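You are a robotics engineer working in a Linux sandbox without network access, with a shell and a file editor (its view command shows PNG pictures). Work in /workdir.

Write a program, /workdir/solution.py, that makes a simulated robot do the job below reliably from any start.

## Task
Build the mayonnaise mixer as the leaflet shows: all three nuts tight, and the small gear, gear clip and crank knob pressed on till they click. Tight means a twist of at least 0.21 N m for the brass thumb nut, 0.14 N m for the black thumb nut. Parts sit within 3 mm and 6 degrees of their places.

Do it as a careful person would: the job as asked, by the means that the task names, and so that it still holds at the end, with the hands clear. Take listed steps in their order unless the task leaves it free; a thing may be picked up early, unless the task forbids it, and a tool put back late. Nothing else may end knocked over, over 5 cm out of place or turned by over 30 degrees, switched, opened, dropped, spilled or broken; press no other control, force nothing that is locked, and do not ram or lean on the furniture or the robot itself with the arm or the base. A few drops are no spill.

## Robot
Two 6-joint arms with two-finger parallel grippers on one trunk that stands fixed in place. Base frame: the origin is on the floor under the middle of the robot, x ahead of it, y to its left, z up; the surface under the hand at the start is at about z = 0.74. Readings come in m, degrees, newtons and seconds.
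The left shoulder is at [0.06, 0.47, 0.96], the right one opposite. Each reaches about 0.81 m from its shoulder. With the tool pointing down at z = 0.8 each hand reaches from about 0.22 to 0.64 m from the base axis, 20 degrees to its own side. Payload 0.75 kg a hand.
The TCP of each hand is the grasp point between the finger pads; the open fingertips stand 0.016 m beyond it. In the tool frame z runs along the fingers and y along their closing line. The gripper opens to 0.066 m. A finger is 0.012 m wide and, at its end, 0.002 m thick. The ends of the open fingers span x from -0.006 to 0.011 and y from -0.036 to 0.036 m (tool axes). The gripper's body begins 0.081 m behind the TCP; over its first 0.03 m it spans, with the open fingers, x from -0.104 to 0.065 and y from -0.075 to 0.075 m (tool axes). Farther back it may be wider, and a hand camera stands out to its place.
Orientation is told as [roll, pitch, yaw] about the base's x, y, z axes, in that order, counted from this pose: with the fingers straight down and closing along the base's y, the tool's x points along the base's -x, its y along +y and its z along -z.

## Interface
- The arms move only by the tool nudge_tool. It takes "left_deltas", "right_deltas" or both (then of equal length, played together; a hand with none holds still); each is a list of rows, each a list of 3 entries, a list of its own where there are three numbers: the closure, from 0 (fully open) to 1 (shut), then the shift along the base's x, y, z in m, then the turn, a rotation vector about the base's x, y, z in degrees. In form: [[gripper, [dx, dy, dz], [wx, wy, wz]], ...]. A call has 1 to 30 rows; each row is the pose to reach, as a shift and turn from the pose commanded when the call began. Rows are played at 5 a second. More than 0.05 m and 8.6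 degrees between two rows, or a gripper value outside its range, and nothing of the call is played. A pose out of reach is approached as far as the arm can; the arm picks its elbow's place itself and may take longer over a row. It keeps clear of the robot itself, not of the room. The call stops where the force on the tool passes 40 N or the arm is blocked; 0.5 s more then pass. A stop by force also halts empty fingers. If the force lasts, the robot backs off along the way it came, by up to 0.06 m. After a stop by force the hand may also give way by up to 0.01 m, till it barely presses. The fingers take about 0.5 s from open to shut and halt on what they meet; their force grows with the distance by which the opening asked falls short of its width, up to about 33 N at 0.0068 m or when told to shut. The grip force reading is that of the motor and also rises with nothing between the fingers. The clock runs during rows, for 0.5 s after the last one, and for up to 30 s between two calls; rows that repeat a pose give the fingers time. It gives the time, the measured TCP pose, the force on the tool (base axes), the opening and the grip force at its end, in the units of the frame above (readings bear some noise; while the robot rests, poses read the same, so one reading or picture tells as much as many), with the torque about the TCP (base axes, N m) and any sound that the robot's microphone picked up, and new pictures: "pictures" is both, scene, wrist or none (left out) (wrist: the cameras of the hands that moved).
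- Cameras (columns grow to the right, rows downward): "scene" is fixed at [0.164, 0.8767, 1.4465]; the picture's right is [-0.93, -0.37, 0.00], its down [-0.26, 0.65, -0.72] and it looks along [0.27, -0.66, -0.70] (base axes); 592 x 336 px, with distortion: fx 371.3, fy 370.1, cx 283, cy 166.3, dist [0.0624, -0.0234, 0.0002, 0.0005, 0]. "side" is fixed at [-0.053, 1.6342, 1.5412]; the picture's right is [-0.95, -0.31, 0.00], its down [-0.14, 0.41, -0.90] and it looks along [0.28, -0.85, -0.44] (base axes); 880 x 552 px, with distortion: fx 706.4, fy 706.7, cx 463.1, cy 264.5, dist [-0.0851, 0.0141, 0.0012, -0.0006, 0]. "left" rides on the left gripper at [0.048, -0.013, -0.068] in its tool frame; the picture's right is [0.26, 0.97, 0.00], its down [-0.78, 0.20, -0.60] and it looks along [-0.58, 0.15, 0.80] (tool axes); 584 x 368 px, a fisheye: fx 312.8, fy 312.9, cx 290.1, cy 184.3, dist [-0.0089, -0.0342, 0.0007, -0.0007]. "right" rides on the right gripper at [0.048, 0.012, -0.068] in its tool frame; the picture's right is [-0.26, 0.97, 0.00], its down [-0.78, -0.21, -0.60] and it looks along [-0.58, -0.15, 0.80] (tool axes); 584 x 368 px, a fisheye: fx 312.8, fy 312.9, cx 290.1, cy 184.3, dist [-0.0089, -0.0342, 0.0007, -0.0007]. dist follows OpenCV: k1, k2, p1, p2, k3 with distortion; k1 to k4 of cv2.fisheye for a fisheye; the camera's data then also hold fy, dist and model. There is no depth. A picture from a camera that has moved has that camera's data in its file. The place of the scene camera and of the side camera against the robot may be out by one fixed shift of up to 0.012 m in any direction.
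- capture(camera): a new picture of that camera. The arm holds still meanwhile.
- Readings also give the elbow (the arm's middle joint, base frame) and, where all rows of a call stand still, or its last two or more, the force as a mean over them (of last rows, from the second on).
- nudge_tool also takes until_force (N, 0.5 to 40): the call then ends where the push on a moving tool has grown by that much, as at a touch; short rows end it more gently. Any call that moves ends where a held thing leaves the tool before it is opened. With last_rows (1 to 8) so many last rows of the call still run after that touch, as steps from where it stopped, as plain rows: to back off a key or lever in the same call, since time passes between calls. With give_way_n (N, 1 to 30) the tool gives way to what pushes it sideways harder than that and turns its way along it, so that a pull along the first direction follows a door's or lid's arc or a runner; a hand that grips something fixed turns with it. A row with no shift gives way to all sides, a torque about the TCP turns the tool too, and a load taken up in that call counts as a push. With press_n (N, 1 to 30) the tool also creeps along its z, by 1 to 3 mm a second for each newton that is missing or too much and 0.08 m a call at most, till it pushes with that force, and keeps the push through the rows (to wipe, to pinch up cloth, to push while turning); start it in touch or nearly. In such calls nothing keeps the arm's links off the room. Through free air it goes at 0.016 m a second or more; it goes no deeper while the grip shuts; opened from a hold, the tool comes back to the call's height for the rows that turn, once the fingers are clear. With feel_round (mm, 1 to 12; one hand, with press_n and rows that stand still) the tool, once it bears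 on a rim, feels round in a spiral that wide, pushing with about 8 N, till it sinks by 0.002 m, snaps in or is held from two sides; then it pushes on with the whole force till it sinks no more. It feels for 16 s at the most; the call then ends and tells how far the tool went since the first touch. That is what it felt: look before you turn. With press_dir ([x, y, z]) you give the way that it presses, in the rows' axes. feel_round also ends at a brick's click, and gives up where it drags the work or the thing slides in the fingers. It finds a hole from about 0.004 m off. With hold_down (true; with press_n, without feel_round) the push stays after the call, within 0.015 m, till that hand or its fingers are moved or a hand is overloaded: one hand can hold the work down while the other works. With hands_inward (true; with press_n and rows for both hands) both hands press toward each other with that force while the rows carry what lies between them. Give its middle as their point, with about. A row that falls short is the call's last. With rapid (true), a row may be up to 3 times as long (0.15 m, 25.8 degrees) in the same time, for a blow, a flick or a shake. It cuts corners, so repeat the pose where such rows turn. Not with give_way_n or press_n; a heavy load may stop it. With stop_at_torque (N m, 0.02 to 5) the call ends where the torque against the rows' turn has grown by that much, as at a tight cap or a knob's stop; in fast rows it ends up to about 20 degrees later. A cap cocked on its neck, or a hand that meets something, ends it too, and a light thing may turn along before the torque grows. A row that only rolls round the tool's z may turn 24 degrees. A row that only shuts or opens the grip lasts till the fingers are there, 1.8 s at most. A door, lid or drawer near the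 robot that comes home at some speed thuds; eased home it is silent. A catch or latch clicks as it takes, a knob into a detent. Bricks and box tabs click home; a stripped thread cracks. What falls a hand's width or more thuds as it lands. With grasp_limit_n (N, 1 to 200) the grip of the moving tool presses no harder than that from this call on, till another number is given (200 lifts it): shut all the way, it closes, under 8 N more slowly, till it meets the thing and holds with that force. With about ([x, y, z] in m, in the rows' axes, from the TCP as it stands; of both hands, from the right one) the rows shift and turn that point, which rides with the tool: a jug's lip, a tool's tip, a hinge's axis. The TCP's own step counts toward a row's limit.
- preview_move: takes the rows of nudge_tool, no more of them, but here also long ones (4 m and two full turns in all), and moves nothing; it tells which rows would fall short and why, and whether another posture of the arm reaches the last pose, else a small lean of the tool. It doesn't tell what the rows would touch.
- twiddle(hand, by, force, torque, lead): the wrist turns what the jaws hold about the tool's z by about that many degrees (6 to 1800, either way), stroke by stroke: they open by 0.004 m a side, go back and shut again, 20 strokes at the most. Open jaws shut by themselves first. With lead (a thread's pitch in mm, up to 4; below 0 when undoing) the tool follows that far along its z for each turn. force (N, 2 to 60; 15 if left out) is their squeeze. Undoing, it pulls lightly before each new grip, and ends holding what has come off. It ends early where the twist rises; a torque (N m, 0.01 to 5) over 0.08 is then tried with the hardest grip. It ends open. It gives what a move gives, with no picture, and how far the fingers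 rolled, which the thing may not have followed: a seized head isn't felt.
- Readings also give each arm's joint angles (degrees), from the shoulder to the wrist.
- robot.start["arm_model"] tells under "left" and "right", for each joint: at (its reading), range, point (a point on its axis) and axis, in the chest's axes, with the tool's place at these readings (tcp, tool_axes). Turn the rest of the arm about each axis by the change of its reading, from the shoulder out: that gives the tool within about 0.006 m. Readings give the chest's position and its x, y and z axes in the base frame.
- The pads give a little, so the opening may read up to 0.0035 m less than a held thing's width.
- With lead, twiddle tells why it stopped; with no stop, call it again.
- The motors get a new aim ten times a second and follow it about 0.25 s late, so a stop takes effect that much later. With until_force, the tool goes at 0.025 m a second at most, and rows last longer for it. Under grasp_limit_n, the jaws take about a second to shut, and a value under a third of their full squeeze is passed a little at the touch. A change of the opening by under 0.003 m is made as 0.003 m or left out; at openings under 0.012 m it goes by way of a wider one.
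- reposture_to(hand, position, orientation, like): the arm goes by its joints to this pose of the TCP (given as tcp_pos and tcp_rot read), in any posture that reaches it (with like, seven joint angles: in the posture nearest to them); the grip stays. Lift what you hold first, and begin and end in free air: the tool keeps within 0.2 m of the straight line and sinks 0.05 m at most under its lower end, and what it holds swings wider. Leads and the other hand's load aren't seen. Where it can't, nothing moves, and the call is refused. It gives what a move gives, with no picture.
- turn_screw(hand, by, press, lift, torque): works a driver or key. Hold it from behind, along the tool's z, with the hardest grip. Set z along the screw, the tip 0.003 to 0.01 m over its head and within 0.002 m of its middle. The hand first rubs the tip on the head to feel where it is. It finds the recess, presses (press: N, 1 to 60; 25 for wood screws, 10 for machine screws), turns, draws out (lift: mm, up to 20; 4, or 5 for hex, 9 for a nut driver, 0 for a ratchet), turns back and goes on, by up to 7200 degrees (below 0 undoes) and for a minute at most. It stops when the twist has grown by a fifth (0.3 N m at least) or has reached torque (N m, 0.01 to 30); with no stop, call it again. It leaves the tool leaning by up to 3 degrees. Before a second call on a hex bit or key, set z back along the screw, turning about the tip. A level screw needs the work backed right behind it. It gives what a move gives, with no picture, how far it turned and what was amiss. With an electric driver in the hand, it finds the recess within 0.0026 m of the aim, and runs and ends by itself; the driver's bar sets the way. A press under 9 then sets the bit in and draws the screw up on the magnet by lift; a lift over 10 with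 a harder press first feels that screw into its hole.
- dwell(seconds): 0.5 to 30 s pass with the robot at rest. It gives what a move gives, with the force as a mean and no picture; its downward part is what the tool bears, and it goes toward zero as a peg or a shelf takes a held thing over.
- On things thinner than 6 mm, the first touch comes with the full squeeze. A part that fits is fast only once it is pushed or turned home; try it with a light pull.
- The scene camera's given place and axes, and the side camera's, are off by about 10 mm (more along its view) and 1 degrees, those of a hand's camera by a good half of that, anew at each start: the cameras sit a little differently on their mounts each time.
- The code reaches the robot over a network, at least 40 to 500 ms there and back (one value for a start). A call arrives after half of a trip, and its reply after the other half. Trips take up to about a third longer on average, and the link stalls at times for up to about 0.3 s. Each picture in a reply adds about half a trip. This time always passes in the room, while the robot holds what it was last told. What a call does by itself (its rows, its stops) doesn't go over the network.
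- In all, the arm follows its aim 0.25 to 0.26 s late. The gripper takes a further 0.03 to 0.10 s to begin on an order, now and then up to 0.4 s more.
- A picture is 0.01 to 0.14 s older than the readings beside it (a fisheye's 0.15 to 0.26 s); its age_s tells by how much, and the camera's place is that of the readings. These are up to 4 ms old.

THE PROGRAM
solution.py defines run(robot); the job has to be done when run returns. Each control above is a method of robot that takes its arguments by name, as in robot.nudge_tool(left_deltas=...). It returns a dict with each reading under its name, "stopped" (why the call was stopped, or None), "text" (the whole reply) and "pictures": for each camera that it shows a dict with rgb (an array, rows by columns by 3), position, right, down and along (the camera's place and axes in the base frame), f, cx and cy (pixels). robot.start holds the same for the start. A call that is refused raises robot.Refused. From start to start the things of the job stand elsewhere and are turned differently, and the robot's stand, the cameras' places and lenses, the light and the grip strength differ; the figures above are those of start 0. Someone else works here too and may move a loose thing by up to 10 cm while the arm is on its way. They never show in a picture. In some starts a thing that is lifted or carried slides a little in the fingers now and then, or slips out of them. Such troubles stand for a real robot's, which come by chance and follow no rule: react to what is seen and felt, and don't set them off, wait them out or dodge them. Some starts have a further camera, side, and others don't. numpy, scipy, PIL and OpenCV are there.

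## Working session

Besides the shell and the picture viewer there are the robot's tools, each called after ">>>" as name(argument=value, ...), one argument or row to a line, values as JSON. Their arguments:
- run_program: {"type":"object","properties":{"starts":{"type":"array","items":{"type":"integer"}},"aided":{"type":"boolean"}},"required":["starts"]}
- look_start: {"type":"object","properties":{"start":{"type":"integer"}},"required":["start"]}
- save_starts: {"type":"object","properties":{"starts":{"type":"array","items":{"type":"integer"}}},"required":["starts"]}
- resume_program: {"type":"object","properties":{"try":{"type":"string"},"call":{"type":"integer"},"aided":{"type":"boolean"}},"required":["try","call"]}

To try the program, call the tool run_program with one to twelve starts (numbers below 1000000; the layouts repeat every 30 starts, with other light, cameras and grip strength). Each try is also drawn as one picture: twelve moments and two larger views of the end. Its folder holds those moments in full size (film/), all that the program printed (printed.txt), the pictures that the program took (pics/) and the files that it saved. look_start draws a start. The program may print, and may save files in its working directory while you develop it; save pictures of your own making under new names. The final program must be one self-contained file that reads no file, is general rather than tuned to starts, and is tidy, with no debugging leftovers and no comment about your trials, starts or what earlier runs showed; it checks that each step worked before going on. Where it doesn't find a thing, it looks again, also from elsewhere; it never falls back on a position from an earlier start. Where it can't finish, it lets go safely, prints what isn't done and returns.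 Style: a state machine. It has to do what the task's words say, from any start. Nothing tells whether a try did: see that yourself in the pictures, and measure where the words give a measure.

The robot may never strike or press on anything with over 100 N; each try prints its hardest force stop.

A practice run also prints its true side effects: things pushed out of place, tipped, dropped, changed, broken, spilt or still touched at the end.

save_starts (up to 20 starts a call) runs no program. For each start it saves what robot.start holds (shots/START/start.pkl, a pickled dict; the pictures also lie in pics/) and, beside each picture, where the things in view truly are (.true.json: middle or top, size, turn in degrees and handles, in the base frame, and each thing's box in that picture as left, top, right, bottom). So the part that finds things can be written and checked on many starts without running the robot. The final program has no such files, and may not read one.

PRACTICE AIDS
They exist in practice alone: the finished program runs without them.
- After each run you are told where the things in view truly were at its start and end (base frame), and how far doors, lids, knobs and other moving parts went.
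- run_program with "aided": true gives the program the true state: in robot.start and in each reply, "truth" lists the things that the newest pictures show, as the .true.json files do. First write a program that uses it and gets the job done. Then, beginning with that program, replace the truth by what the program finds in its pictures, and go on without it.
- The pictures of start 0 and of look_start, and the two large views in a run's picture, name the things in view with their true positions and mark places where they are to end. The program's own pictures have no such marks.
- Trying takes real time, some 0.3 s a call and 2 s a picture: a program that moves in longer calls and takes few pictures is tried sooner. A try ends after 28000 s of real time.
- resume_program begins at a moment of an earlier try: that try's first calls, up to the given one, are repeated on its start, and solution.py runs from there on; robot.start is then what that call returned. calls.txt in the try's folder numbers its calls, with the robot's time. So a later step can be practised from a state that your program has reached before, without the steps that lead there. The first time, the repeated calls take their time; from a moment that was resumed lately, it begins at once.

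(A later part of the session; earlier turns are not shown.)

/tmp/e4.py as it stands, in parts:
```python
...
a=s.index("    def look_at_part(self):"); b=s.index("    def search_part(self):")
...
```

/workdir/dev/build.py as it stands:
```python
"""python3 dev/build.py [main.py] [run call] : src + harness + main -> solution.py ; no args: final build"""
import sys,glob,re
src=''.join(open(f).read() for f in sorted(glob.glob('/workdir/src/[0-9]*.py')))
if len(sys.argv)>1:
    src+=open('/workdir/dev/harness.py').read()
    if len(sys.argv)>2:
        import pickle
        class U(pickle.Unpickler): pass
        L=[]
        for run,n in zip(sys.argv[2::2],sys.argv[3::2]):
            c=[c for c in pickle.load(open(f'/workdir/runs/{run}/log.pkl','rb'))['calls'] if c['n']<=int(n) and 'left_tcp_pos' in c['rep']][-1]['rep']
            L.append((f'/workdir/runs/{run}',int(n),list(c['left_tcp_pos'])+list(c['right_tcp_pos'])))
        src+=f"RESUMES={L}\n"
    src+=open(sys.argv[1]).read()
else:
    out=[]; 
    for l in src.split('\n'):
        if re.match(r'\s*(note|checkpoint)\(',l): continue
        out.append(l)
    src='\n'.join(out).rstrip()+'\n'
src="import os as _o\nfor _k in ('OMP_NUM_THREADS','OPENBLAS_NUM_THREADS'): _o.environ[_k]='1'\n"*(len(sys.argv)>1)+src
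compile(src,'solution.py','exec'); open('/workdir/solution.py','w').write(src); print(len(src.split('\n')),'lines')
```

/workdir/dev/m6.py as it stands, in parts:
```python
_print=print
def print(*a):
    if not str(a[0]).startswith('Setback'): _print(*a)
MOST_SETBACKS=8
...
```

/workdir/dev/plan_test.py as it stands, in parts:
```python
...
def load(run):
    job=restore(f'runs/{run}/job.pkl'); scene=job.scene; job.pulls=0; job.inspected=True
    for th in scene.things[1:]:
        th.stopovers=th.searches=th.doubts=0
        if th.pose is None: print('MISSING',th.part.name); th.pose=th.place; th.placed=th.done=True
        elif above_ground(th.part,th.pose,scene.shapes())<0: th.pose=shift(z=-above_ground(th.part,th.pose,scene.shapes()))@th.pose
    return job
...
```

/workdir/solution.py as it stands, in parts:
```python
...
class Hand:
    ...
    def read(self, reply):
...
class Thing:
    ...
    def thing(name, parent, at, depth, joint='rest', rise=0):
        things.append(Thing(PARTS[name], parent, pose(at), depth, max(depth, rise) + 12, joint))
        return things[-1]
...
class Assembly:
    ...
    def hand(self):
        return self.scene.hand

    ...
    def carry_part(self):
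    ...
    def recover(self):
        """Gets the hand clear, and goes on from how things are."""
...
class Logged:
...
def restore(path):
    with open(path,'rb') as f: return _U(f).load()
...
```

```bash
cd /workdir; cat src/50_planning.py src/70_handling.py
```

```text
# ----------------------------------------------------------------------------
# Planning: clearance, ways through free air, and places to look from.
# ----------------------------------------------------------------------------
GAZE = unit([0, -0.24, 1])    # where a thing is best seen in a hand camera: just beyond the fingertips
STANDOFF = 42.0    # how far behind its grip the tool takes a last look
LIFT = 32.0    # how far a part is lifted off its ground


class Trouble(Exception):
    """A step can't be done the way it was tried."""


def distances(points, obstacles, far):
    """How far each point is from the (shape, pose) obstacles, up to a limit."""
    free = np.full(len(points), float(far))
    x, y, z = points.T.copy()
    for shape, T in obstacles if len(points) else ():
        skin = apply(T, shape.skin)
        low, high = skin.min(0) - far, skin.max(0) + far
        near = np.flatnonzero((z < high[2]) & (y > low[1]) & (y < high[1]) & (x > low[0]) & (x < high[0]))
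        if len(near):
            free[near] = np.minimum(free[near], shape.distance(apply(inv(T), points[near])))
    return free


def clearance(poses, points, obstacles, far=60.0):
    """For each pose of the points: how far they stay from the obstacles, beyond the room that they need."""
    free = distances(apply(poses, points[:, :3]).reshape(-1, 3), obstacles, far)
    return (free.reshape(len(poses), len(points)) - points[:, 3]).min(1)


def moving_points(hand):
    points = gripper_points(max(hand.opening, FULL_OPENING * (1 - hand.closure)))
    if hand.load:
        points = np.vstack([points, np.pad(apply(hand.load[1], hand.load[0].skin), ((0, 0), (0, 1)))])
    return points


def routes(hand, q):
    """Ways to a posture as lists of postures, the plainest first: at ever higher levels, and then with runs along
    the tool at the ends."""
    ends = np.array([hand.joints, q])
    for runs in ((0, 0), (0, 60), (60, 0), (60, 60), (110, 110)):
        begin, end = backed = np.where(np.array(runs)[:, None], hand.joints_for(hand.tool_at(ends) @ shift(z=-np.array(runs))), ends)
        if not any(runs) or np.abs(backed - ends).max() < 60 and hand.margin(backed).min() > min(hand.margin(ends).min() - 1, 0):
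            heights, levers = hand.tool_at(backed)[:, 2, 3], np.maximum([-jacobian(a)[2, 1] for a in backed], 4)
            for level in heights.min() + np.array([0, 40, 80, 120, 170, 240, 330, 600]):
                rises = np.clip((level - heights) / levers, 0, 42)
                arch = [a + 0.04 * (b - a) - (0, rise, 0, 0, 0, 0) for a, b, rise in zip(backed, backed[::-1], rises) if rise]
                yield [begin] * bool(runs[0]) + arch + [end] * bool(runs[1]) + [q]


def travel(hand, q, obstacles, room=20.0, **options):
    """Goes to a posture through free air."""
    points, best = moving_points(hand), (-np.inf,)
    for k, corners in enumerate(routes(hand, q)):
        fine = np.concatenate([np.linspace(a, b, 2 + int(np.abs(b - a).max() / 2.5)) for a, b in zip([hand.joints] + corners, corners)])
        poses = hand.tool_at(fine)
        free = clearance(poses, points, obstacles)
        need = np.minimum.reduce([np.full(len(fine), room)] + [
            free[end] - 2 + 0.25 * np.linalg.norm(poses[:, :3, 3] - poses[end, :3, 3], axis=1) for end in (0, -1)])
        best = max(best, (min((free - need).min(), 0) - 0.1 * k, free.min() - min(free[0], free[-1], 0), corners), key=lambda way: way[0])
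        if best[0] > -0.1 * (k + 1):
            break
    note('route', k, best[0], best[1], free[0], free[-1]) if k > 7 else 0
    if best[1] < -6:
        raise Trouble(f'there is no free way for the {hand.name} arm')
    reply = hand.swing_through(best[2], **options)
    if reply['stopped'] or hand.fell_short:
        raise Trouble(f'the {hand.name} arm did not get through ({reply["stopped"] or "out of reach"})')
    return reply


def lookouts(hand, point, distance, obstacles, room=15.0):
    """The postures from which the hand's camera sees the point: joints, and the direction from point to camera."""
    way, lean, roll = grid(np.arange(0, 360, 30), np.arange(5, 66, 10), np.arange(0, 360, 20))
    frames = pose(point) @ spin(2, way) @ spin(1, lean) @ shift(z=distance)
    tools = frames @ spin(2, roll) @ swing(GAZE, -Z) @ inv(hand.mount)
    q = hand.joints_for(tools)
    ok = hand.margin(q) > 3
    ok[ok] = clearance(tools[ok], np.vstack([moving_points(hand), OPEN_GRIPPER]), obstacles) > room
    return q[ok], frames[ok, :3, 2]


def effort(hand, q, begin=None):
    """About the seconds that it takes to get to each posture."""
    return np.linalg.norm((q - (hand.joints if begin is None else begin)) * (1.3, 1.3, 1, 0.8, 0.8, 0.8), axis=-1) / 37


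def look_from(hand, q, obstacles):
    travel(hand, q, obstacles, rest=2, pictures='wrist')
    return hand.view()


def access(hand, tools, opening, rise, obstacles, care=1.0):
    """For each tool pose, what it costs to come and go there: with open fingers along the tool, and from above.
    A stretched arm moves less exactly, which counts as much as the care."""
    stations = np.stack([tools @ shift(z=-back) for back in (0, 10, 24, STANDOFF)] + [shift(z=rise) @ tools], 1)
    q = hand.joints_for(stations)
    spare = hand.margin(q).min(1)
    cost = np.where((spare > 0) & (np.ptp(q, axis=1).max(1) < 50), 3 / (2 + np.abs(spare)), np.inf)
    points, free = gripper_points(opening), np.full(len(tools), np.inf)
    for k in range(4):
        ok = np.isfinite(cost)
        free[ok] = np.minimum(free[ok], clearance(stations[ok, k], points, obstacles, 14.0) - 0.5 * k)
        cost[free < 0.3] = np.inf
    stretch = (np.maximum(70 - q[:, 0, 2], 0) / 26) ** 2
    return cost + 3 / (0.7 + np.clip(free, 0, 4)) + (q[:, 0, 3] / 150) ** 2 + (q[:, 0, 5] / 300) ** 2 + care * stretch


def grip_costs(hand, grips, poses, rise, obstacles, care=1.0):
    """The cost of access for each grip (rows) with the part at each pose (columns)."""
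    tools = poses @ np.array([grip.pose for grip in grips])[:, None]
    openings = np.array([grip.opening for grip in grips])
    costs = np.zeros(tools.shape[:2])
    for opening in set(openings):
        rows = openings == opening
        costs[rows] = access(hand, tools[rows].reshape(-1, 4, 4), opening, rise, obstacles, care).reshape(-1, len(poses))
    return costs


@dataclass
class Hold:
    """A hand's grip on a part, and the pose of the part that suits it best out of several."""
    cost: float
    hand: Hand
    grip: Grip
    pose: np.ndarray


def holds(hands, part, poses, rise, obstacles, care=1.0, extra=0.0):
    """A hold for each hand and grip."""
    return [Hold(grip.cost / 2 + row.min(), hand, grip, poses[row.argmin()]) for hand in hands
            for grip, row in zip(part.grips, grip_costs(hand, part.grips, poses, rise, obstacles, care) + extra)]


def choice_of(options):
    """The best holds, no two of them with the same hand and lean."""
    kept = {}
    for hold in sorted(options, key=lambda hold: hold.cost):
        if np.isfinite(hold.cost):
            kept.setdefault((hold.hand, hold.grip.lean), hold)
    return list(kept.values())[:14]


def resting_poses(part, tilt, things):
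    """Poses at that tilt on free spots of the tray. Those of one row differ only by a turn about the part's axis."""
    spots = np.column_stack(grid(np.arange(-155, 120, 12), np.arange(-380, 381, 12), [8]))
    reach = np.linalg.norm(apply(spin(1, tilt), part.shape.skin - part.middle)[:, :2], axis=1).max()
    spots = spots[(distances(spots, things, reach + 20) > reach + 12) & (off_tray(spots) < -reach - 3)] * (1, 1, 0)
    lying = spin(1, tilt) @ pose(-part.middle)
    lying = shift(z=-apply(lying, part.shape.skin)[:, 2].min()) @ lying
    ways, twins = (np.arange(0, 360, 30), (0, 180)) if tilt else ([0], np.arange(0, 360, 15))
    return (pose(spots[::1 + len(spots) // 36])[:, None] @ spin(2, ways) @ lying).reshape(-1, 1, 4, 4) @ spin(2, twins)


def plan_stopover(part, takes, gives, things, obstacles):
    """Where to put the part down so that it can be taken anew for one of the holds that give it to its place:
    the cost in all, the hold that takes it now, and its pose there."""
    def costs_at(poses, hold):
        costs = grip_costs(hold.hand, [hold.grip], poses.reshape(-1, 4, 4), LIFT, obstacles, 0.5)
        return hold.cost + hold.grip.cost / 2 + costs.reshape(poses.shape[:2])
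    best, takes = (np.inf, None, None), choice_of(takes)
    for tilt in part.rests:
        poses = resting_poses(part, tilt, things)
        if len(poses) and takes and (tilt <= 90 or best[1] is None):
            onward = np.min([costs_at(poses, hold).min(1) for hold in choice_of(gives)] + [np.full(len(poses), 30)], 0)
            costs = np.array([costs_at(poses, hold) for hold in takes]) + onward[:, None]
            k, row, twin = np.unravel_index(costs.argmin(), costs.shape)
            best = min(best, (costs.min(), takes[k], poses[row, twin]), key=lambda plan: plan[0])
    return best


# ----------------------------------------------------------------------------
# What a hand does with a part.
# ----------------------------------------------------------------------------
def work_fingers(hand, width, **options):
    hand.set_opening(width)
    return hand.nudge([np.zeros(6)], **options)


def go_straight(hand, T, step=12.0, **options):
    reply = hand.straight_to(T, step, **options)
    if reply['stopped'] or hand.fell_short:
        raise Trouble(f'the {hand.name} hand did not get through ({reply["stopped"] or "out of reach"})')
    return reply


def squared(held, grip):
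    """The pose of a part in the tool frame once the pads have centred it and set it square."""
    touch = apply(held, grip.touch)
    closing = held[:3, :3] @ grip.pose[:3, 1]
    return shift(y=-touch[1]) @ swing(closing, Y, touch) @ held


def holding(hand, grip):
    return hand.closure == 1 and -3.4 < hand.opening - grip.width < 1.8


def grasp(hand, part, grip, T, obstacles, hiders):
    """Takes a last look at a part that is about at that pose, and shuts the fingers on it. Gives its pose as seen."""
    hand.set_opening(grip.opening)
    view = look_from(hand, hand.joints_for(T @ grip.pose @ shift(z=-STANDOFF)), obstacles)
    fit = refit([view], part, T, hiders, 1.5, 1.5)
    note('last look', fit.score, fit.count, twist(fit.pose @ pose(grip.touch), T @ pose(grip.touch)))
    if fit.score < 0.3:
        raise Trouble(f'the {part.name} is not before the fingers')
    low = grip.width < 6 or part.name == 'middle gear'    # for these the fingertips go down to the ground
    tool = fit.pose @ grip.pose @ shift(z=2.0 * low)
    go_straight(hand, tool @ shift(z=-20))
    hand.settle(tool @ shift(z=-20), (0, 0, 10), 1.2, 2)
    go_straight(hand, tool, 6)
    hand.settle(tool, (0, 0, 10), 1.5, 2)
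    if norm(apply(tool, (0, 0, 10)) - apply(hand.tool, (0, 0, 10))) > 5:
        raise Trouble(f'the fingers are held up at the {part.name}')
    work_fingers(hand, 0)
    note('gripped', hand.opening, grip.width, twist(np.eye(4), inv(hand.tool) @ tool), hand.squeeze)
    if not holding(hand, grip):
        raise Trouble(f'the fingers missed the {part.name}')
    return fit.pose


def drag(hand, point, step):
    """Slides what the fingers hold at that point over its ground, bit by bit and with no more force than it takes.
    Gives the shift that it has made."""
    begin, gone, force = hand.tool, np.zeros(3), 6.0
    for _ in range(30):
        if (step - gone) @ unit(step) < 2 or force > 26 or hand.reply['stopped']:
            break
        way, before = unit(step - gone), gone
        hand.follow(hand.joints_for(pose(gone + way * [[2], [4]]) @ begin), push=hand.pushing(force * way, point), touching=True)
        gone = (apply(hand.tool, point) - apply(begin, point)) * (1, 1, 0)
        note('drag', force, gone, twist(hand.tool, begin)[2:], hand.opening, hand.reply[hand.name + '_contact_force'], [t['centre'] + [t['yaw'], t['tilt']] for t in LOG.truth.get('gear deck', [])])
        force += np.interp((gone - before) @ way, (1, 3, 5, 9), (2, 0, 0, -2))
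    ease(hand)
    return (apply(hand.tool, point) - apply(begin, point)) * (1, 1, 0)


def measure_load(hand, part, grip):
    """Finds where the part is in the fingers; it may have slid or swung between the pads. Gives how far, at most,
    it is from where it was thought to be."""
    if not holding(hand, grip):
        raise Trouble(f'the {part.name} is not in the fingers')
    view, held = hand.view(), hand.load[1]
    view.pose, view.blockers = hand.mount, view.blockers[:1]
    down, touch = -hand.tool[2, :3] * (1, 0, 1), apply(held, grip.touch)

    def fit(slide, swung):
        guess = pose(slide * down) @ turn(swung * Y, touch) @ held
        found = fit_shape([view], part.shape, guess, [1.5, 0.4, 1.5, 1.0, 4, 1.5], 10, pivot=grip.touch, axes=held[:3, :3].T)
        found.score -= np.dot(gap(found.pose @ pose(grip.touch), held @ pose(grip.touch)), (0.008, 0.006))
        return found
    best = max((fit(slide, swung) for slide in (0, 3.5, 7) for swung in (0, -7, 7, -15, 15)), key=lambda found: found.score)
    note('in hand', best.score, best.count, hand.opening, twist(best.pose @ pose(grip.touch), held @ pose(grip.touch)))
    if best.score > 0.27:
        hand.load = part.shape, best.pose
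    return np.linalg.norm(apply(hand.load[1], part.shape.skin) - apply(held, part.shape.skin), axis=1).max()


def height_over(hand, goal):
    """How far the held part is above its goal."""
    return float((hand.tool @ hand.load[1])[2, 3] - goal[2, 3])


def tool_for(hand, goal, above=0.0):
    return shift(z=above) @ goal @ inv(hand.load[1])


def bear_down(hand, goal, force, circle=0.0, **options):
    """Pushes the held part straight down from the height where it is. It goes round its goal in a widening
    spiral meanwhile if a radius is given."""
    tip = hand.load[1][:3, 3]
    miss = (goal[:3, 3] - apply(hand.tool, tip)) * (1, 1, 0)
    turns = np.linspace(0, 3, 22) if circle else np.zeros(1)
    spiral = circle * np.sqrt(turns / 3)[:, None] * spin(2, 360 * turns)[:, :3, 0]
    path = hand.joints + hand.wrist_step(tip, miss + np.vstack([[np.zeros(3)] * 2, spiral, [np.zeros(3)]]))
    hand.side[1] = 1
    ramp = np.minimum(np.arange(1, len(path) + 1) / 3, 1)[:, None]
    return hand.follow(path, push=ramp * hand.pushing(-force * Z, tip), touching=True, **options)


def slide_on(hand, goal, depth, entered, aside):
    """Lowers the held part onto its peg or into its hole, which begins at that depth over the goal. False if it
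    doesn't get down to the height at which it has entered, or ends further aside than it can be."""
    tip = hand.load[1][:3, 3]
    hand.steer(tool_for(hand, goal, depth + 3.5), tip)
    hand.settle(tool_for(hand, goal, depth + 3), tip)
    note('aimed', twist(hand.tool @ hand.load[1], goal))
    hand.steer(tool_for(hand, goal, max(depth - 4.5, -0.5)), tip, 2.0, touching=True)
    for circle in (0, 2, 3.5, 5):
        note('entering', circle, height_over(hand, goal) - depth, twist(hand.tool @ hand.load[1], goal)[:2])
        if height_over(hand, goal) < entered - 0.6 * (circle < 3) or hand.reply['stopped']:
            break
        bear_down(hand, goal, 4.5, circle)
    return height_over(hand, goal) < entered and norm((apply(hand.tool, tip) - goal[:3, 3])[:2]) < aside


def push_home(hand, goal, within):
    """Takes a part that has entered its place down till it is that near its seat, if it can."""
    tip = hand.load[1][:3, 3]
    if height_over(hand, goal) > 3:
        along = shift(z=-height_over(hand, goal)) @ hand.tool
        hand.steer(blend(along, tool_for(hand, goal), 0.3), tip, 3.0, touching=True)
    for force, circle, near in ((3, 0, 0.8), (6, 1.5, within - 0.8), (9, 2.5, within)):
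        note('seating', force, twist(hand.tool @ hand.load[1], goal))
        if height_over(hand, goal) < near:
            break
        bear_down(hand, goal, force, circle)


def press_down(hand, goal, forces, clicks):
    """Bears down harder and harder till more than so many clicks have been heard, or the fingers slide past the goal."""
    for force in forces:
        if hand.clicks > clicks or height_over(hand, goal) < -3 or hand.reply['stopped']:
            break
        bear_down(hand, goal, force, rest=3)
        note('press', force, twist(hand.tool @ hand.load[1], goal), brief(hand.reply))
    ease(hand)
    return hand.clicks > clicks


def ease(hand):
    """Takes the push off."""
    hand.follow([hand.joints], touching=True)


def back_off(hand):
    """Leaves a place with open fingers along the tool, or with a load straight up, as far as the arm can."""
    hand.straight_to(shift(z=LIFT) @ hand.tool if hand.load else hand.tool @ shift(z=-STANDOFF), 9)


def pressing_tools(top):
    """Tool poses in which the lower corners of the fingertips touch a level top, and each one's corner in the tool frame."""
    way, lean = grid(np.arange(0, 360, 15), np.arange(-60, 61, 10))
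    corners = np.column_stack([4 + 5.5 * np.sign(lean), 0 * way, 0 * way + FINGERTIP])
    return top @ spin(2, way) @ spin(1, 180 - lean) @ pose(-corners), corners


def best_stroke(hand, centre, G, opening, obstacles):
    """The best clockwise sweep about the z axis of a pose that the arm can make with the tool at G in it: its worth,
    where it begins, and how many degrees it has. A long one is good, and so is a bent elbow."""
    ways = -np.arange(0, 360, 5)
    tools = centre @ spin(2, ways) @ G
    q = hand.joints_for(tools)
    ok = (hand.margin(q) > 2) & (q[:, 4] > 22) & (np.abs(np.roll(q, -1, 0) - q).max(1) < 16)
    ok[ok] = clearance(tools[ok], gripper_points(opening), obstacles, 14.0) > 1.5
    strokes = []
    for bend in (36, 44, 52, 60):
        fine = np.tile(ok & (q[:, 2] > bend), 2)
        lengths = [5 * max(np.argmin(fine[k:]) - 1, 0) for k in range(len(ways))]
        strokes.append((np.log(max(max(lengths) - 12, 0.1)) + bend / 22, ways[np.argmax(lengths)], max(lengths)))
    return max(strokes)


def sweep(hand, centre, G, begin, end, sink=0.0, pace=7.8, **options):
    """Turns the tool about the z axis of a pose, from one way to another, while it sinks."""
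    shares = np.linspace(0, 1, 2 + int(abs(end - begin) / pace))[1:]
    return hand.follow(hand.joints_for(shift(z=-sink * shares) @ centre @ spin(2, begin + (end - begin) * shares) @ G), **options)
```

```bash
cd /workdir; cat src/40_arm.py src/60_calibration.py
```

```text
# ----------------------------------------------------------------------------
# The arms: kinematics, their errors as the pictures show them, and moves that allow for the joints' friction.
# ----------------------------------------------------------------------------
SIDE = {'left': 1, 'right': -1}
TABLE_HEIGHT = 740.0
EASY_REACH, HARD_REACH = 648.0, 705.0    # from a shoulder, as seen from above
UPPER_ARM, FOREARM, HAND, CRANK = np.hypot(300, 60), 300.0, 200.0, np.degrees(np.arctan2(60, 300))
FLANGE = spin(1, 90)
LOWEST, HIGHEST = np.array([-120, -80, 27, -165, 14, -170]), np.array([120, 66, 160, 165, 122, 170])
PLAY = np.array([0.29, 0.07, 0.18, 0.12, 0.13, 0.25])    # how far a joint trails its command,
DRAG = np.array([0, 0.08, 0.057, 0, 0, 0])    # and how much further for the weight that it bears
SAG = np.array([0, 0.145, 0.096, 0.3, 0.3, 0])
STIFFNESS = np.array([1.6, 5.3, 4.3, 1.5, 1.6, 0.54])    # N m for each degree


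def joint_frames(q):
    """The frames after each of the six joints, and the tool's, from the shoulder."""
    frames = [spin(2, q[..., 0])]
    frames.append(frames[-1] @ spin(1, q[..., 1] + CRANK))
    frames.append(frames[-1] @ shift(z=UPPER_ARM) @ spin(1, q[..., 2] - CRANK - 90))
    frames.append(frames[-1] @ shift(x=FOREARM) @ spin(0, q[..., 3]))
    frames.append(frames[-1] @ spin(1, q[..., 4]))
    frames.append(frames[-1] @ spin(0, q[..., 5]))
    return frames + [frames[-1] @ shift(x=HAND) @ FLANGE]


def joints_for(T):
    """The joint angles for tool poses told from the shoulder. Out of reach, the elbow comes out straight."""
    way = apply(T, -HAND * Z)
    far = np.clip(np.linalg.norm(way, axis=-1), 50, UPPER_ARM + FOREARM - 1e-6)
    bend = 180 - np.degrees(np.arccos((UPPER_ARM ** 2 + FOREARM ** 2 - far ** 2) / (2 * UPPER_ARM * FOREARM)))
    lift = np.degrees(np.arccos((UPPER_ARM ** 2 + far ** 2 - FOREARM ** 2) / (2 * UPPER_ARM * far)))
    arm = [heading(way), angle(way, Z) - lift - CRANK, bend + CRANK]
    M = inv(spin(2, arm[0]) @ spin(1, arm[1] + arm[2] - 90)) @ T @ inv(FLANGE)
    wrist = [np.arctan2(M[..., 1, 0], -M[..., 2, 0]), np.arccos(np.clip(M[..., 0, 0], -1, 1)), np.arctan2(M[..., 0, 1], M[..., 0, 2])]
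    return np.stack(arm + [np.degrees(a) for a in wrist], -1)


def jacobian(q, point=(0, 0, 0)):
    """For a degree of each joint: the shift of a point that rides with the tool, and the turn."""
    frames = np.array(joint_frames(q))
    axes = frames[np.arange(6), :3, (2, 1, 1, 0, 1, 0)]
    return np.column_stack([np.radians(np.cross(axes, apply(frames[6], point) - frames[:6, :3, 3])), axes]).T


def command_for(q, side):
    """The command that brings the joints to q from that side."""
    lever = jacobian(q, (0, 0, -160))[2]
    return q + SAG * lever + side * (PLAY + DRAG * np.abs(lever))


class Hand:
    def __init__(self, robot, name):
        self.robot, self.name = robot, name
        self.shoulder = 1000 * (np.array(robot.start['chest position']) + robot.start['arm_model'][name]['point'][1])
        self.clicks = 0    # how many have been heard
        self.read(robot.start)
        self.told_mount = inv(pose(self.shoulder) @ joint_frames(self.reading)[-1]) @ View(robot.start['pictures'][name]).pose
        self.expect(np.array([EASY_REACH, 0, TABLE_HEIGHT]))    # till the mixer is found, only the height counts
        self.side = np.zeros(6)    # the way that each joint last went
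        self.lead = command_for(self.joints, self.side) - self.joints    # how far its command is ahead of it
        self.closure = 0.0
        self.load = None    # the shape in the fingers, and its pose in the tool frame
        self.cast = np.zeros(2)

    def expect(self, origin):
        """Begins with the mixer's rough place in the robot's frame. The errors are the shoulder's place, the joints'
        offsets, and the shift and turn of the camera on its mount."""
        self.expected = np.r_[self.shoulder - origin, np.zeros(12)]
        self.doubt = np.array([25, 25, 15, 2, 2, 2, 3, 3, 3, 5, 5, 5, 0.5, 0.5, 0.5])
        self.errors = self.expected.copy()
        self.sightings = []

    def read(self, reply):
        self.reply = reply
        axes = Rotation.from_euler('xyz', reply[self.name + '_tcp_rot'], degrees=True).as_matrix() @ np.diag([-1, 1, -1])
        T = pose(1000 * np.array(reply[self.name + '_tcp_pos']) - self.shoulder, axes)
        sign = -SIDE[self.name]
        q = np.delete(reply[self.name + '_joint angles'], 2) * (sign, 1, 1, sign, 1, sign)
        J = jacobian(q)
        self.reading = q + np.linalg.solve(J.T @ J + np.eye(6), J.T @ twist(T, joint_frames(q)[-1]))
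        self.opening, self.squeeze = 1000 * reply[self.name + '_opening'], reply[self.name + '_grasp_force']
        self.clicks += any(word in str(reply.get('heard')) for word in ('snap', 'click'))

    @property
    def joints(self):
        return self.reading + self.errors[3:9]

    @property
    def mount(self):
        return pose(self.errors[9:12]) @ turn(self.errors[12:], self.told_mount[:3, 3]) @ self.told_mount

    @property
    def tool(self):
        return self.tool_at(self.joints)

    def tool_at(self, q):
        return pose(self.errors[:3]) @ joint_frames(q)[-1]

    def joints_for(self, T):
        return joints_for(pose(-self.errors[:3]) @ T)

    def margin(self, q):
        """How many degrees the joints have to spare; below zero where the arm can't take that posture."""
        q = q - self.errors[3:9] * (1, 1, 0, 1, 1, 1)
        spare = np.minimum(q - LOWEST, HIGHEST - q)
        spare[..., 2] -= max(self.errors[5], 0)
        return spare.min(-1)

    def learn(self):
        """Finds the errors that best explain where the camera was seen to be."""
        trust = np.ones(len(self.sightings))
        for _ in range(4):
            normal = np.diag(self.doubt ** -2.0)
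            pull = normal @ (self.expected - self.errors)
            for k, (reading, camera, spread) in enumerate(self.sightings):
                q, mount = reading + self.errors[3:9], self.mount
                tool = self.tool_at(q)
                J = np.column_stack([np.eye(6, 3), jacobian(q, mount[:3, 3]), np.kron(np.eye(2), tool[:3, :3])])
                miss, weight = twist(camera, tool @ mount), np.linalg.inv(spread)
                normal += trust[k] * J.T @ weight @ J
                pull += trust[k] * J.T @ weight @ miss
                trust[k] = 1 / (1 + miss @ weight @ miss / 25) if _ else 1
            self.errors = self.errors + np.linalg.solve(normal, pull)

    def follow(self, path, rest=0, push=0.0, touching=False, **options):
        """Goes through the joint angles of the path, leading each joint by its play and by the push. In free air,
        where the arm comes to rest tells how far off its command is. Gives the last reply."""
        begin = here = self.joints
        side, aims = self.side, [here + self.lead]
        for q, extra in zip(path, np.broadcast_to(push, np.shape(path))):
            goes = np.abs(q - here) > 0.04
            here, side = np.where(goes, q, here), np.where(goes, np.sign(q - here), side)
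            aims.append(command_for(here, side) + extra)
        poses = list(joint_frames(np.array(aims) - self.errors[3:9])[-1])
        rows = poses[:1]
        for A, B in zip(poses, poses[1:]):
            count = int(np.ceil(max(np.divide(gap(A, B), (49, 8.4))) / (3 if options.get('rapid') else 1) + 1e-9))
            rows += [blend(A, B, (k + 1) / count) for k in range(count)]
        rows += rows[-1:] * rest
        while len(rows) > 1:
            last = len(rows) <= 31
            count = len(rows) - 1 if last else min(30, len(rows) - 5)
            self.nudge([twist(T, rows[0]) for T in rows[1:count + 1]], **{k: v for k, v in options.items() if last or k != 'pictures'})
            if self.reply['stopped'] or self.fell_short:
                self.forget_command()
                return self.reply
            rows = rows[count:]
        trust = 0.0 if touching else 0.6 if np.abs(here - begin).max() < 8 else 1.0
        self.side, self.lead = side, aims[-1] + trust * (command_for(self.joints, side) - aims[-1]) - self.joints
        return self.reply

    def forget_command(self):
        self.side = np.zeros(6)
        self.lead = command_for(self.joints, self.side) - self.joints

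    def nudge(self, steps, **options):
        rows = [[self.closure, [float(a) / 1000 for a in step[:3]], [float(a) for a in step[3:]]] for step in steps]
        before = self.reading
        self.read(self.robot.nudge_tool(**{self.name + '_deltas': rows}, **options))
        self.lead = self.lead + before - self.reading
        return self.reply

    @property
    def fell_short(self):
        return any('out of reach' in key for key in self.reply)

    def set_opening(self, width):
        self.closure = float(np.clip(1 - width / FULL_OPENING, 0, 1))

    def swing_through(self, corners, speed=1.0, **options):
        """Goes by the joints through these postures, starting and ending gently."""
        corners = np.array([self.joints, *corners])
        fine = np.concatenate([np.linspace(a, b, 12, endpoint=False) for a, b in zip(corners, corners[1:])] + [corners[-1:]])
        poses = self.tool_at(fine)
        steps = twist(poses[1:], poses[:-1])
        cost = np.maximum(np.linalg.norm(steps[:, :3], axis=1) / 38, np.linalg.norm(steps[:, 3:], axis=1) / 7.5) / speed
        done = np.r_[0, np.cumsum(cost + 1e-6)]
        pace = np.ones(int(np.ceil(done[-1] + 1.2)))
        pace[[0, -1]] = 0.4
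        marks = np.cumsum(pace) / pace.sum() * done[-1]
        return self.follow(np.column_stack([np.interp(marks, done, joint) for joint in fine.T]), **options)

    def straight_to(self, T, step=12.0, **options):
        begin = self.tool
        count = int(np.ceil(max(np.divide(gap(begin, T), (step, 4))) + 1e-9))
        return self.follow(self.joints_for(np.array([blend(begin, T, (k + 1) / count) for k in range(count)])), **options)

    def wrist_step(self, point, aside, roll=(0, 0, 0)):
        """The joints' steps that shift a point of the tool a little sideways, by the light wrist joints mostly."""
        weights = np.array([1, 1, 0.3, 0.4, 0.4, 1.5])
        J = weights[:, None] * jacobian(self.joints, point)
        goal = weights * np.concatenate([aside, np.broadcast_to(roll, np.shape(aside))], -1)
        return goal @ J @ np.linalg.inv(J.T @ J + np.diag([300, 3000, 600, 0.1, 0.1, 0.1]))

    def steer(self, T, point, step=3.0, **options):
        """Takes a point of the tool to where the pose T has it. The wrist makes up for a small miss sideways."""
        miss = twist(T @ pose(point), self.tool @ pose(point))
        if norm(miss[:2]) > 3.5 or norm(miss[3:]) > 2:
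            return self.straight_to(T, step, **options)
        aside = self.wrist_step(point, miss[:3] * (1, 1, 0), miss[3:])
        fall = miss[2] - jacobian(self.joints, point)[2] @ aside
        shares = np.linspace(0, 1, 2 + int(abs(fall) / step))[1:]
        return self.follow(self.joints_for(shift(z=shares * fall * (abs(fall) > 0.7)) @ self.tool) + aside, **options)

    def settle(self, T, point, within=0.7, tries=3, height=1.8):
        """Steers till the point is that near its place, sideways and in height."""
        for _ in range(tries):
            miss = apply(T, point) - apply(self.tool, point)
            if norm(miss[:2]) < within and abs(miss[2]) < height:
                break
            self.steer(shift(z=-miss[2] * (abs(miss[2]) < height)) @ T, point)

    def pushing(self, force, point):
        """How far the joints' commands have to lead for a point of the tool to push with that force."""
        return np.degrees(force @ jacobian(self.joints, point)[:3]) / 1000 / STIFFNESS

    def view(self):
        """The hand camera's picture where the hand is, with the camera's true pose."""
        if self.name not in self.reply.get('pictures', ()):
            self.reply = {**self.reply, 'pictures': self.robot.capture(camera=self.name)['pictures']}
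        view = View(self.reply['pictures'][self.name])
        view.hand, view.pose, view.cast = self, self.tool @ self.mount, self.cast
        view.blockers = [(finger_shape(self.opening), inv(self.mount))]
        if self.load:
            view.blockers.append((self.load[0], inv(self.mount) @ self.load[1]))
        return view


# ----------------------------------------------------------------------------
# Finding the mixer, and measuring the arms against it.
# ----------------------------------------------------------------------------
SIGHTING_NOISE = np.diag(np.square([0.3, 0.3, 0.3, 0.06, 0.06, 0.06]))


def teal_middle(view, height):
    """The middle of the largest teal patch, taken to lie at that height."""
    r, g, b = np.moveaxis(view.smooth, 2, 0)
    teal = (g > 1.35 * r + 8) & (b > 1.25 * r + 6) & (b < 1.25 * g) & (g < 1.45 * b)
    count, labels, stats, _ = cv2.connectedComponentsWithStats(cv2.morphologyEx(teal.astype(np.uint8), cv2.MORPH_OPEN, np.ones((3, 3))))
    if count < 2 or stats[1:, 4].max() < 150:
        return None
    largest = view.at_height(np.argwhere(labels == 1 + stats[1:, 4].argmax())[:, ::-1], height)
    points = view.at_height(np.argwhere(labels > 0)[:, ::-1], height)
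    points = points[np.linalg.norm(points - np.median(largest, 0), axis=1) < 190]
    return np.percentile(points, (4, 96), axis=0).mean(0)


def find_mixer(pictures):
    """The mixer's origin in the robot's frame, roughly: the median of where the pictures show it."""
    origins = []
    for view in map(View, pictures):
        middle = teal_middle(view, TABLE_HEIGHT - TABLE_TOP + BASE_TOP)
        if middle is not None:
            guess = pose(middle - (20, 0, BASE_TOP))
            found = slide_shape(view, FIXTURE, guess, 35)[1]
            origins.append(view.at_height(view.project(found[:3, 3]), guess[2, 3]))
    if not origins:
        raise Trouble('the mixer base is nowhere to be seen')
    return np.median(origins, 0)


def measure_fingers(hand, view, wide):
    """The camera's mount as the fingers' edges show it, and the score of the fit."""
    placed, blockers = view.pose, view.blockers
    view.pose, view.blockers = hand.told_mount, []
    shape, known = blockers[0][0], hand.told_mount @ inv(hand.mount)
    starts = [known] + (list(shift(*grid((-7, 0, 7), (-7, 0, 7)))) if wide else [])
    fit = max((fit_shape([view], shape, np.eye(4), [5, 5, 5, 0.5, 0.5, 0.5], 14 if wide else 5, start=T) for T in starts),
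              key=lambda f: f.score)
    view.pose, view.blockers = placed, blockers
    return fit.score, twist(inv(fit.pose) @ hand.told_mount, hand.told_mount)


def sight_mixer(hand, view, shape, others=(), wide=False):
    """Fits the fixed shape to the picture and tells the hand where its camera was. False if it isn't seen."""
    eye, tool = view.pose[:3, 3], hand.tool
    doubt = [30, 30, 30, 8, 8, 8] if wide else [3, 3, 3, 1, 1, 1]
    fit = fit_shape([view], shape, np.eye(4), doubt, 10 if wide else 4, others, pivot=eye)
    if wide and fit.score < 0.55:
        matches = [slide_shape(view, shape, turn(roll * tool[:3, 2] + pitch * tool[:3, 1], tool[:3, 3]), 75)
                   for roll, pitch in zip(*grid(range(-12, 13, 3), (-4, 0, 4)))]
        fits = [fit_shape([view], shape, T, doubt, 10, pivot=eye) for _, T in sorted(matches, key=lambda m: -m[0])[:4]]
        fit = max(fits + [fit], key=lambda f: f.score)
    note('sight', fit.score, fit.count, twist(inv(fit.pose) @ view.pose, view.pose))
    if fit.score < 0.4 or fit.count < 80:
        return False
    hand.sightings.append((hand.reading, inv(fit.pose) @ view.pose, 4 * fit.spread + SIGHTING_NOISE))
    hand.learn()
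    view.pose = inv(fit.pose) @ view.pose
    return True


def calibrate(hand, obstacles):
    """Looks at the base from postures that tell most about the arm's errors."""
    q = np.vstack([lookouts(hand, (10, 30 * SIDE[hand.name], 40), distance, obstacles, 38)[0] for distance in (230, 300, 380)])
    q = q[clearance(shift(z=-35) @ hand.tool_at(q), moving_points(hand), obstacles) > 34]
    q = q[::1 + len(q) // 400]
    slopes = np.array([np.column_stack([np.eye(6, 3), jacobian(a, hand.mount[:3, 3]), np.kron(np.eye(2), hand.tool_at(a)[:3, :3])]) for a in q])
    news = np.swapaxes(slopes, 1, 2) @ np.linalg.inv(2 * SIGHTING_NOISE) @ slopes
    known, fingers = np.diag(hand.doubt ** -2.0), []
    while len(fingers) < 6 + 1.3 * len(hand.sightings):
        gain = np.linalg.slogdet(known + news)[1]
        choice = np.argmax(gain - 0.45 * effort(hand, q))
        view = look_from(hand, q[choice], obstacles)
        fingers.append(measure_fingers(hand, view, wide=sum(score > 0.7 for score, _ in fingers) < 2))
        best = max(score for score, _ in fingers)
        if best > 0.55:
            hand.expected[9:] = np.median([error for score, error in fingers if score > best - 0.15], 0)
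            hand.doubt[9:] = (0.4, 0.4, 0.4, 0.3, 0.3, 0.3)
            hand.learn()
        view = hand.view()
        if sight_mixer(hand, view, FIXTURE, wide=True):
            known = known + news[choice]
        note(hand.name, 'calibration', len(hand.sightings), fingers[-1][0], hand.errors)
        q, news = np.delete(q, choice, 0), np.delete(news, choice, 0)
        if len(hand.sightings) >= 10:
            return
    raise Trouble(f'the {hand.name} camera did not find the base often enough')


def park(hand, obstacles):
    travel(hand, np.array([-15.0 * SIDE[hand.name], -35, 105, 0, 95, 0]), obstacles)
```

```bash
cd /workdir; export OMP_NUM_THREADS=1 OPENBLAS_NUM_THREADS=1
python3 - <<'E'
s=open('dev/m6.py').read()
s=s.replace("def print(*a):\n    if not str(a[0]).startswith('Setback'): _print(*a)","def print(*a,**k):\n    if k or not a or not str(a[0]).startswith('Setback'): _print(*a,**k)")
open('dev/m6.py','w').write(s)
E
python3 dev/build.py dev/m6.py
mkdir -p /tmp/smoke; cd /tmp/smoke; rm -rf *; cat > t.py <<'E'
import pickle,sys,numpy as np
sys.path.insert(0,'/workdir')
import solution as S
class Stop(BaseException): pass
class R:
    class Refused(Exception): pass
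    def __init__(s,n): s.start=pickle.load(open(f'/workdir/shots/{n}/start.pkl','rb')); s.k=0
    def nudge_tool(s,**k):
        print('nudge',[ (a,len(b)) if isinstance(b,list) else (a,b) for a,b in k.items()]); s.k+=1
        if s.k>=2: raise Stop
        return dict(s.start,stopped=None)
    def capture(s,camera): return s.start
try: S.run(R(15))
except Stop: print('stopped ok')
print(open('log.txt').read())
# drop injection on a checkpoint
import glob,os
run='031_start140'
ls=[l for l in open(f'/workdir/runs/{run}/log.txt') if 'STATE carry_part clip' in l]
n=int(ls[0][1:].split()[0])
class R2(R):
    def nudge_tool(s,**k):
        print('nudge',[ (a,len(b)) if isinstance(b,list) else (a,b) for a,b in k.items()]); return dict(rep,pictures=s.start['pictures'],stopped=None)
S.LOG=S.Logged(R2(20))
job,state=S.restore(f'/workdir/runs/{run}/ck/{n}.pkl'); rep=job.hand.reply
S.DROPS.append(job.thing)
try: job.carry_part()
except S.Trouble as e: print('trouble',e)
print(job.recover().__name__, job.thing.fell, job.thing.missed_at)
print(open('log.txt').read()[-600:])
E
python3 t.py
```

```text
2596 lines
nudge [('right_deltas', 11)]
nudge [('left_deltas', 7), ('pictures', 'wrist')]
stopped ok
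[0 0s cpu1] TO DROP ['black nut', 'small gear', 'needle', 'collar', 'brass nut', 'middle gear', 'knob']
[0 0s cpu1] STATE locate_mixer base
[0 0s cpu1] STATE calibrate_arms base

nudge [('right_deltas', 9)]
nudge [('right_deltas', 1)]
nudge [('right_deltas', 1), ('pictures', 'both')]
trouble dropped on purpose
nudge [('right_deltas', 1)]
nudge [('right_deltas', 4)]
carry_part False ()
[0 0s cpu1] TO DROP ['black nut', 'small gear', 'needle', 'collar', 'brass nut', 'middle gear', 'knob']
[0 0s cpu1] STATE locate_mixer base
[0 0s cpu1] STATE calibrate_arms base
[3 957s cpu1] DROP clip [-106.  -50.   31.] TRUE [-106  -49   38] z [31 45] tilt 0
```

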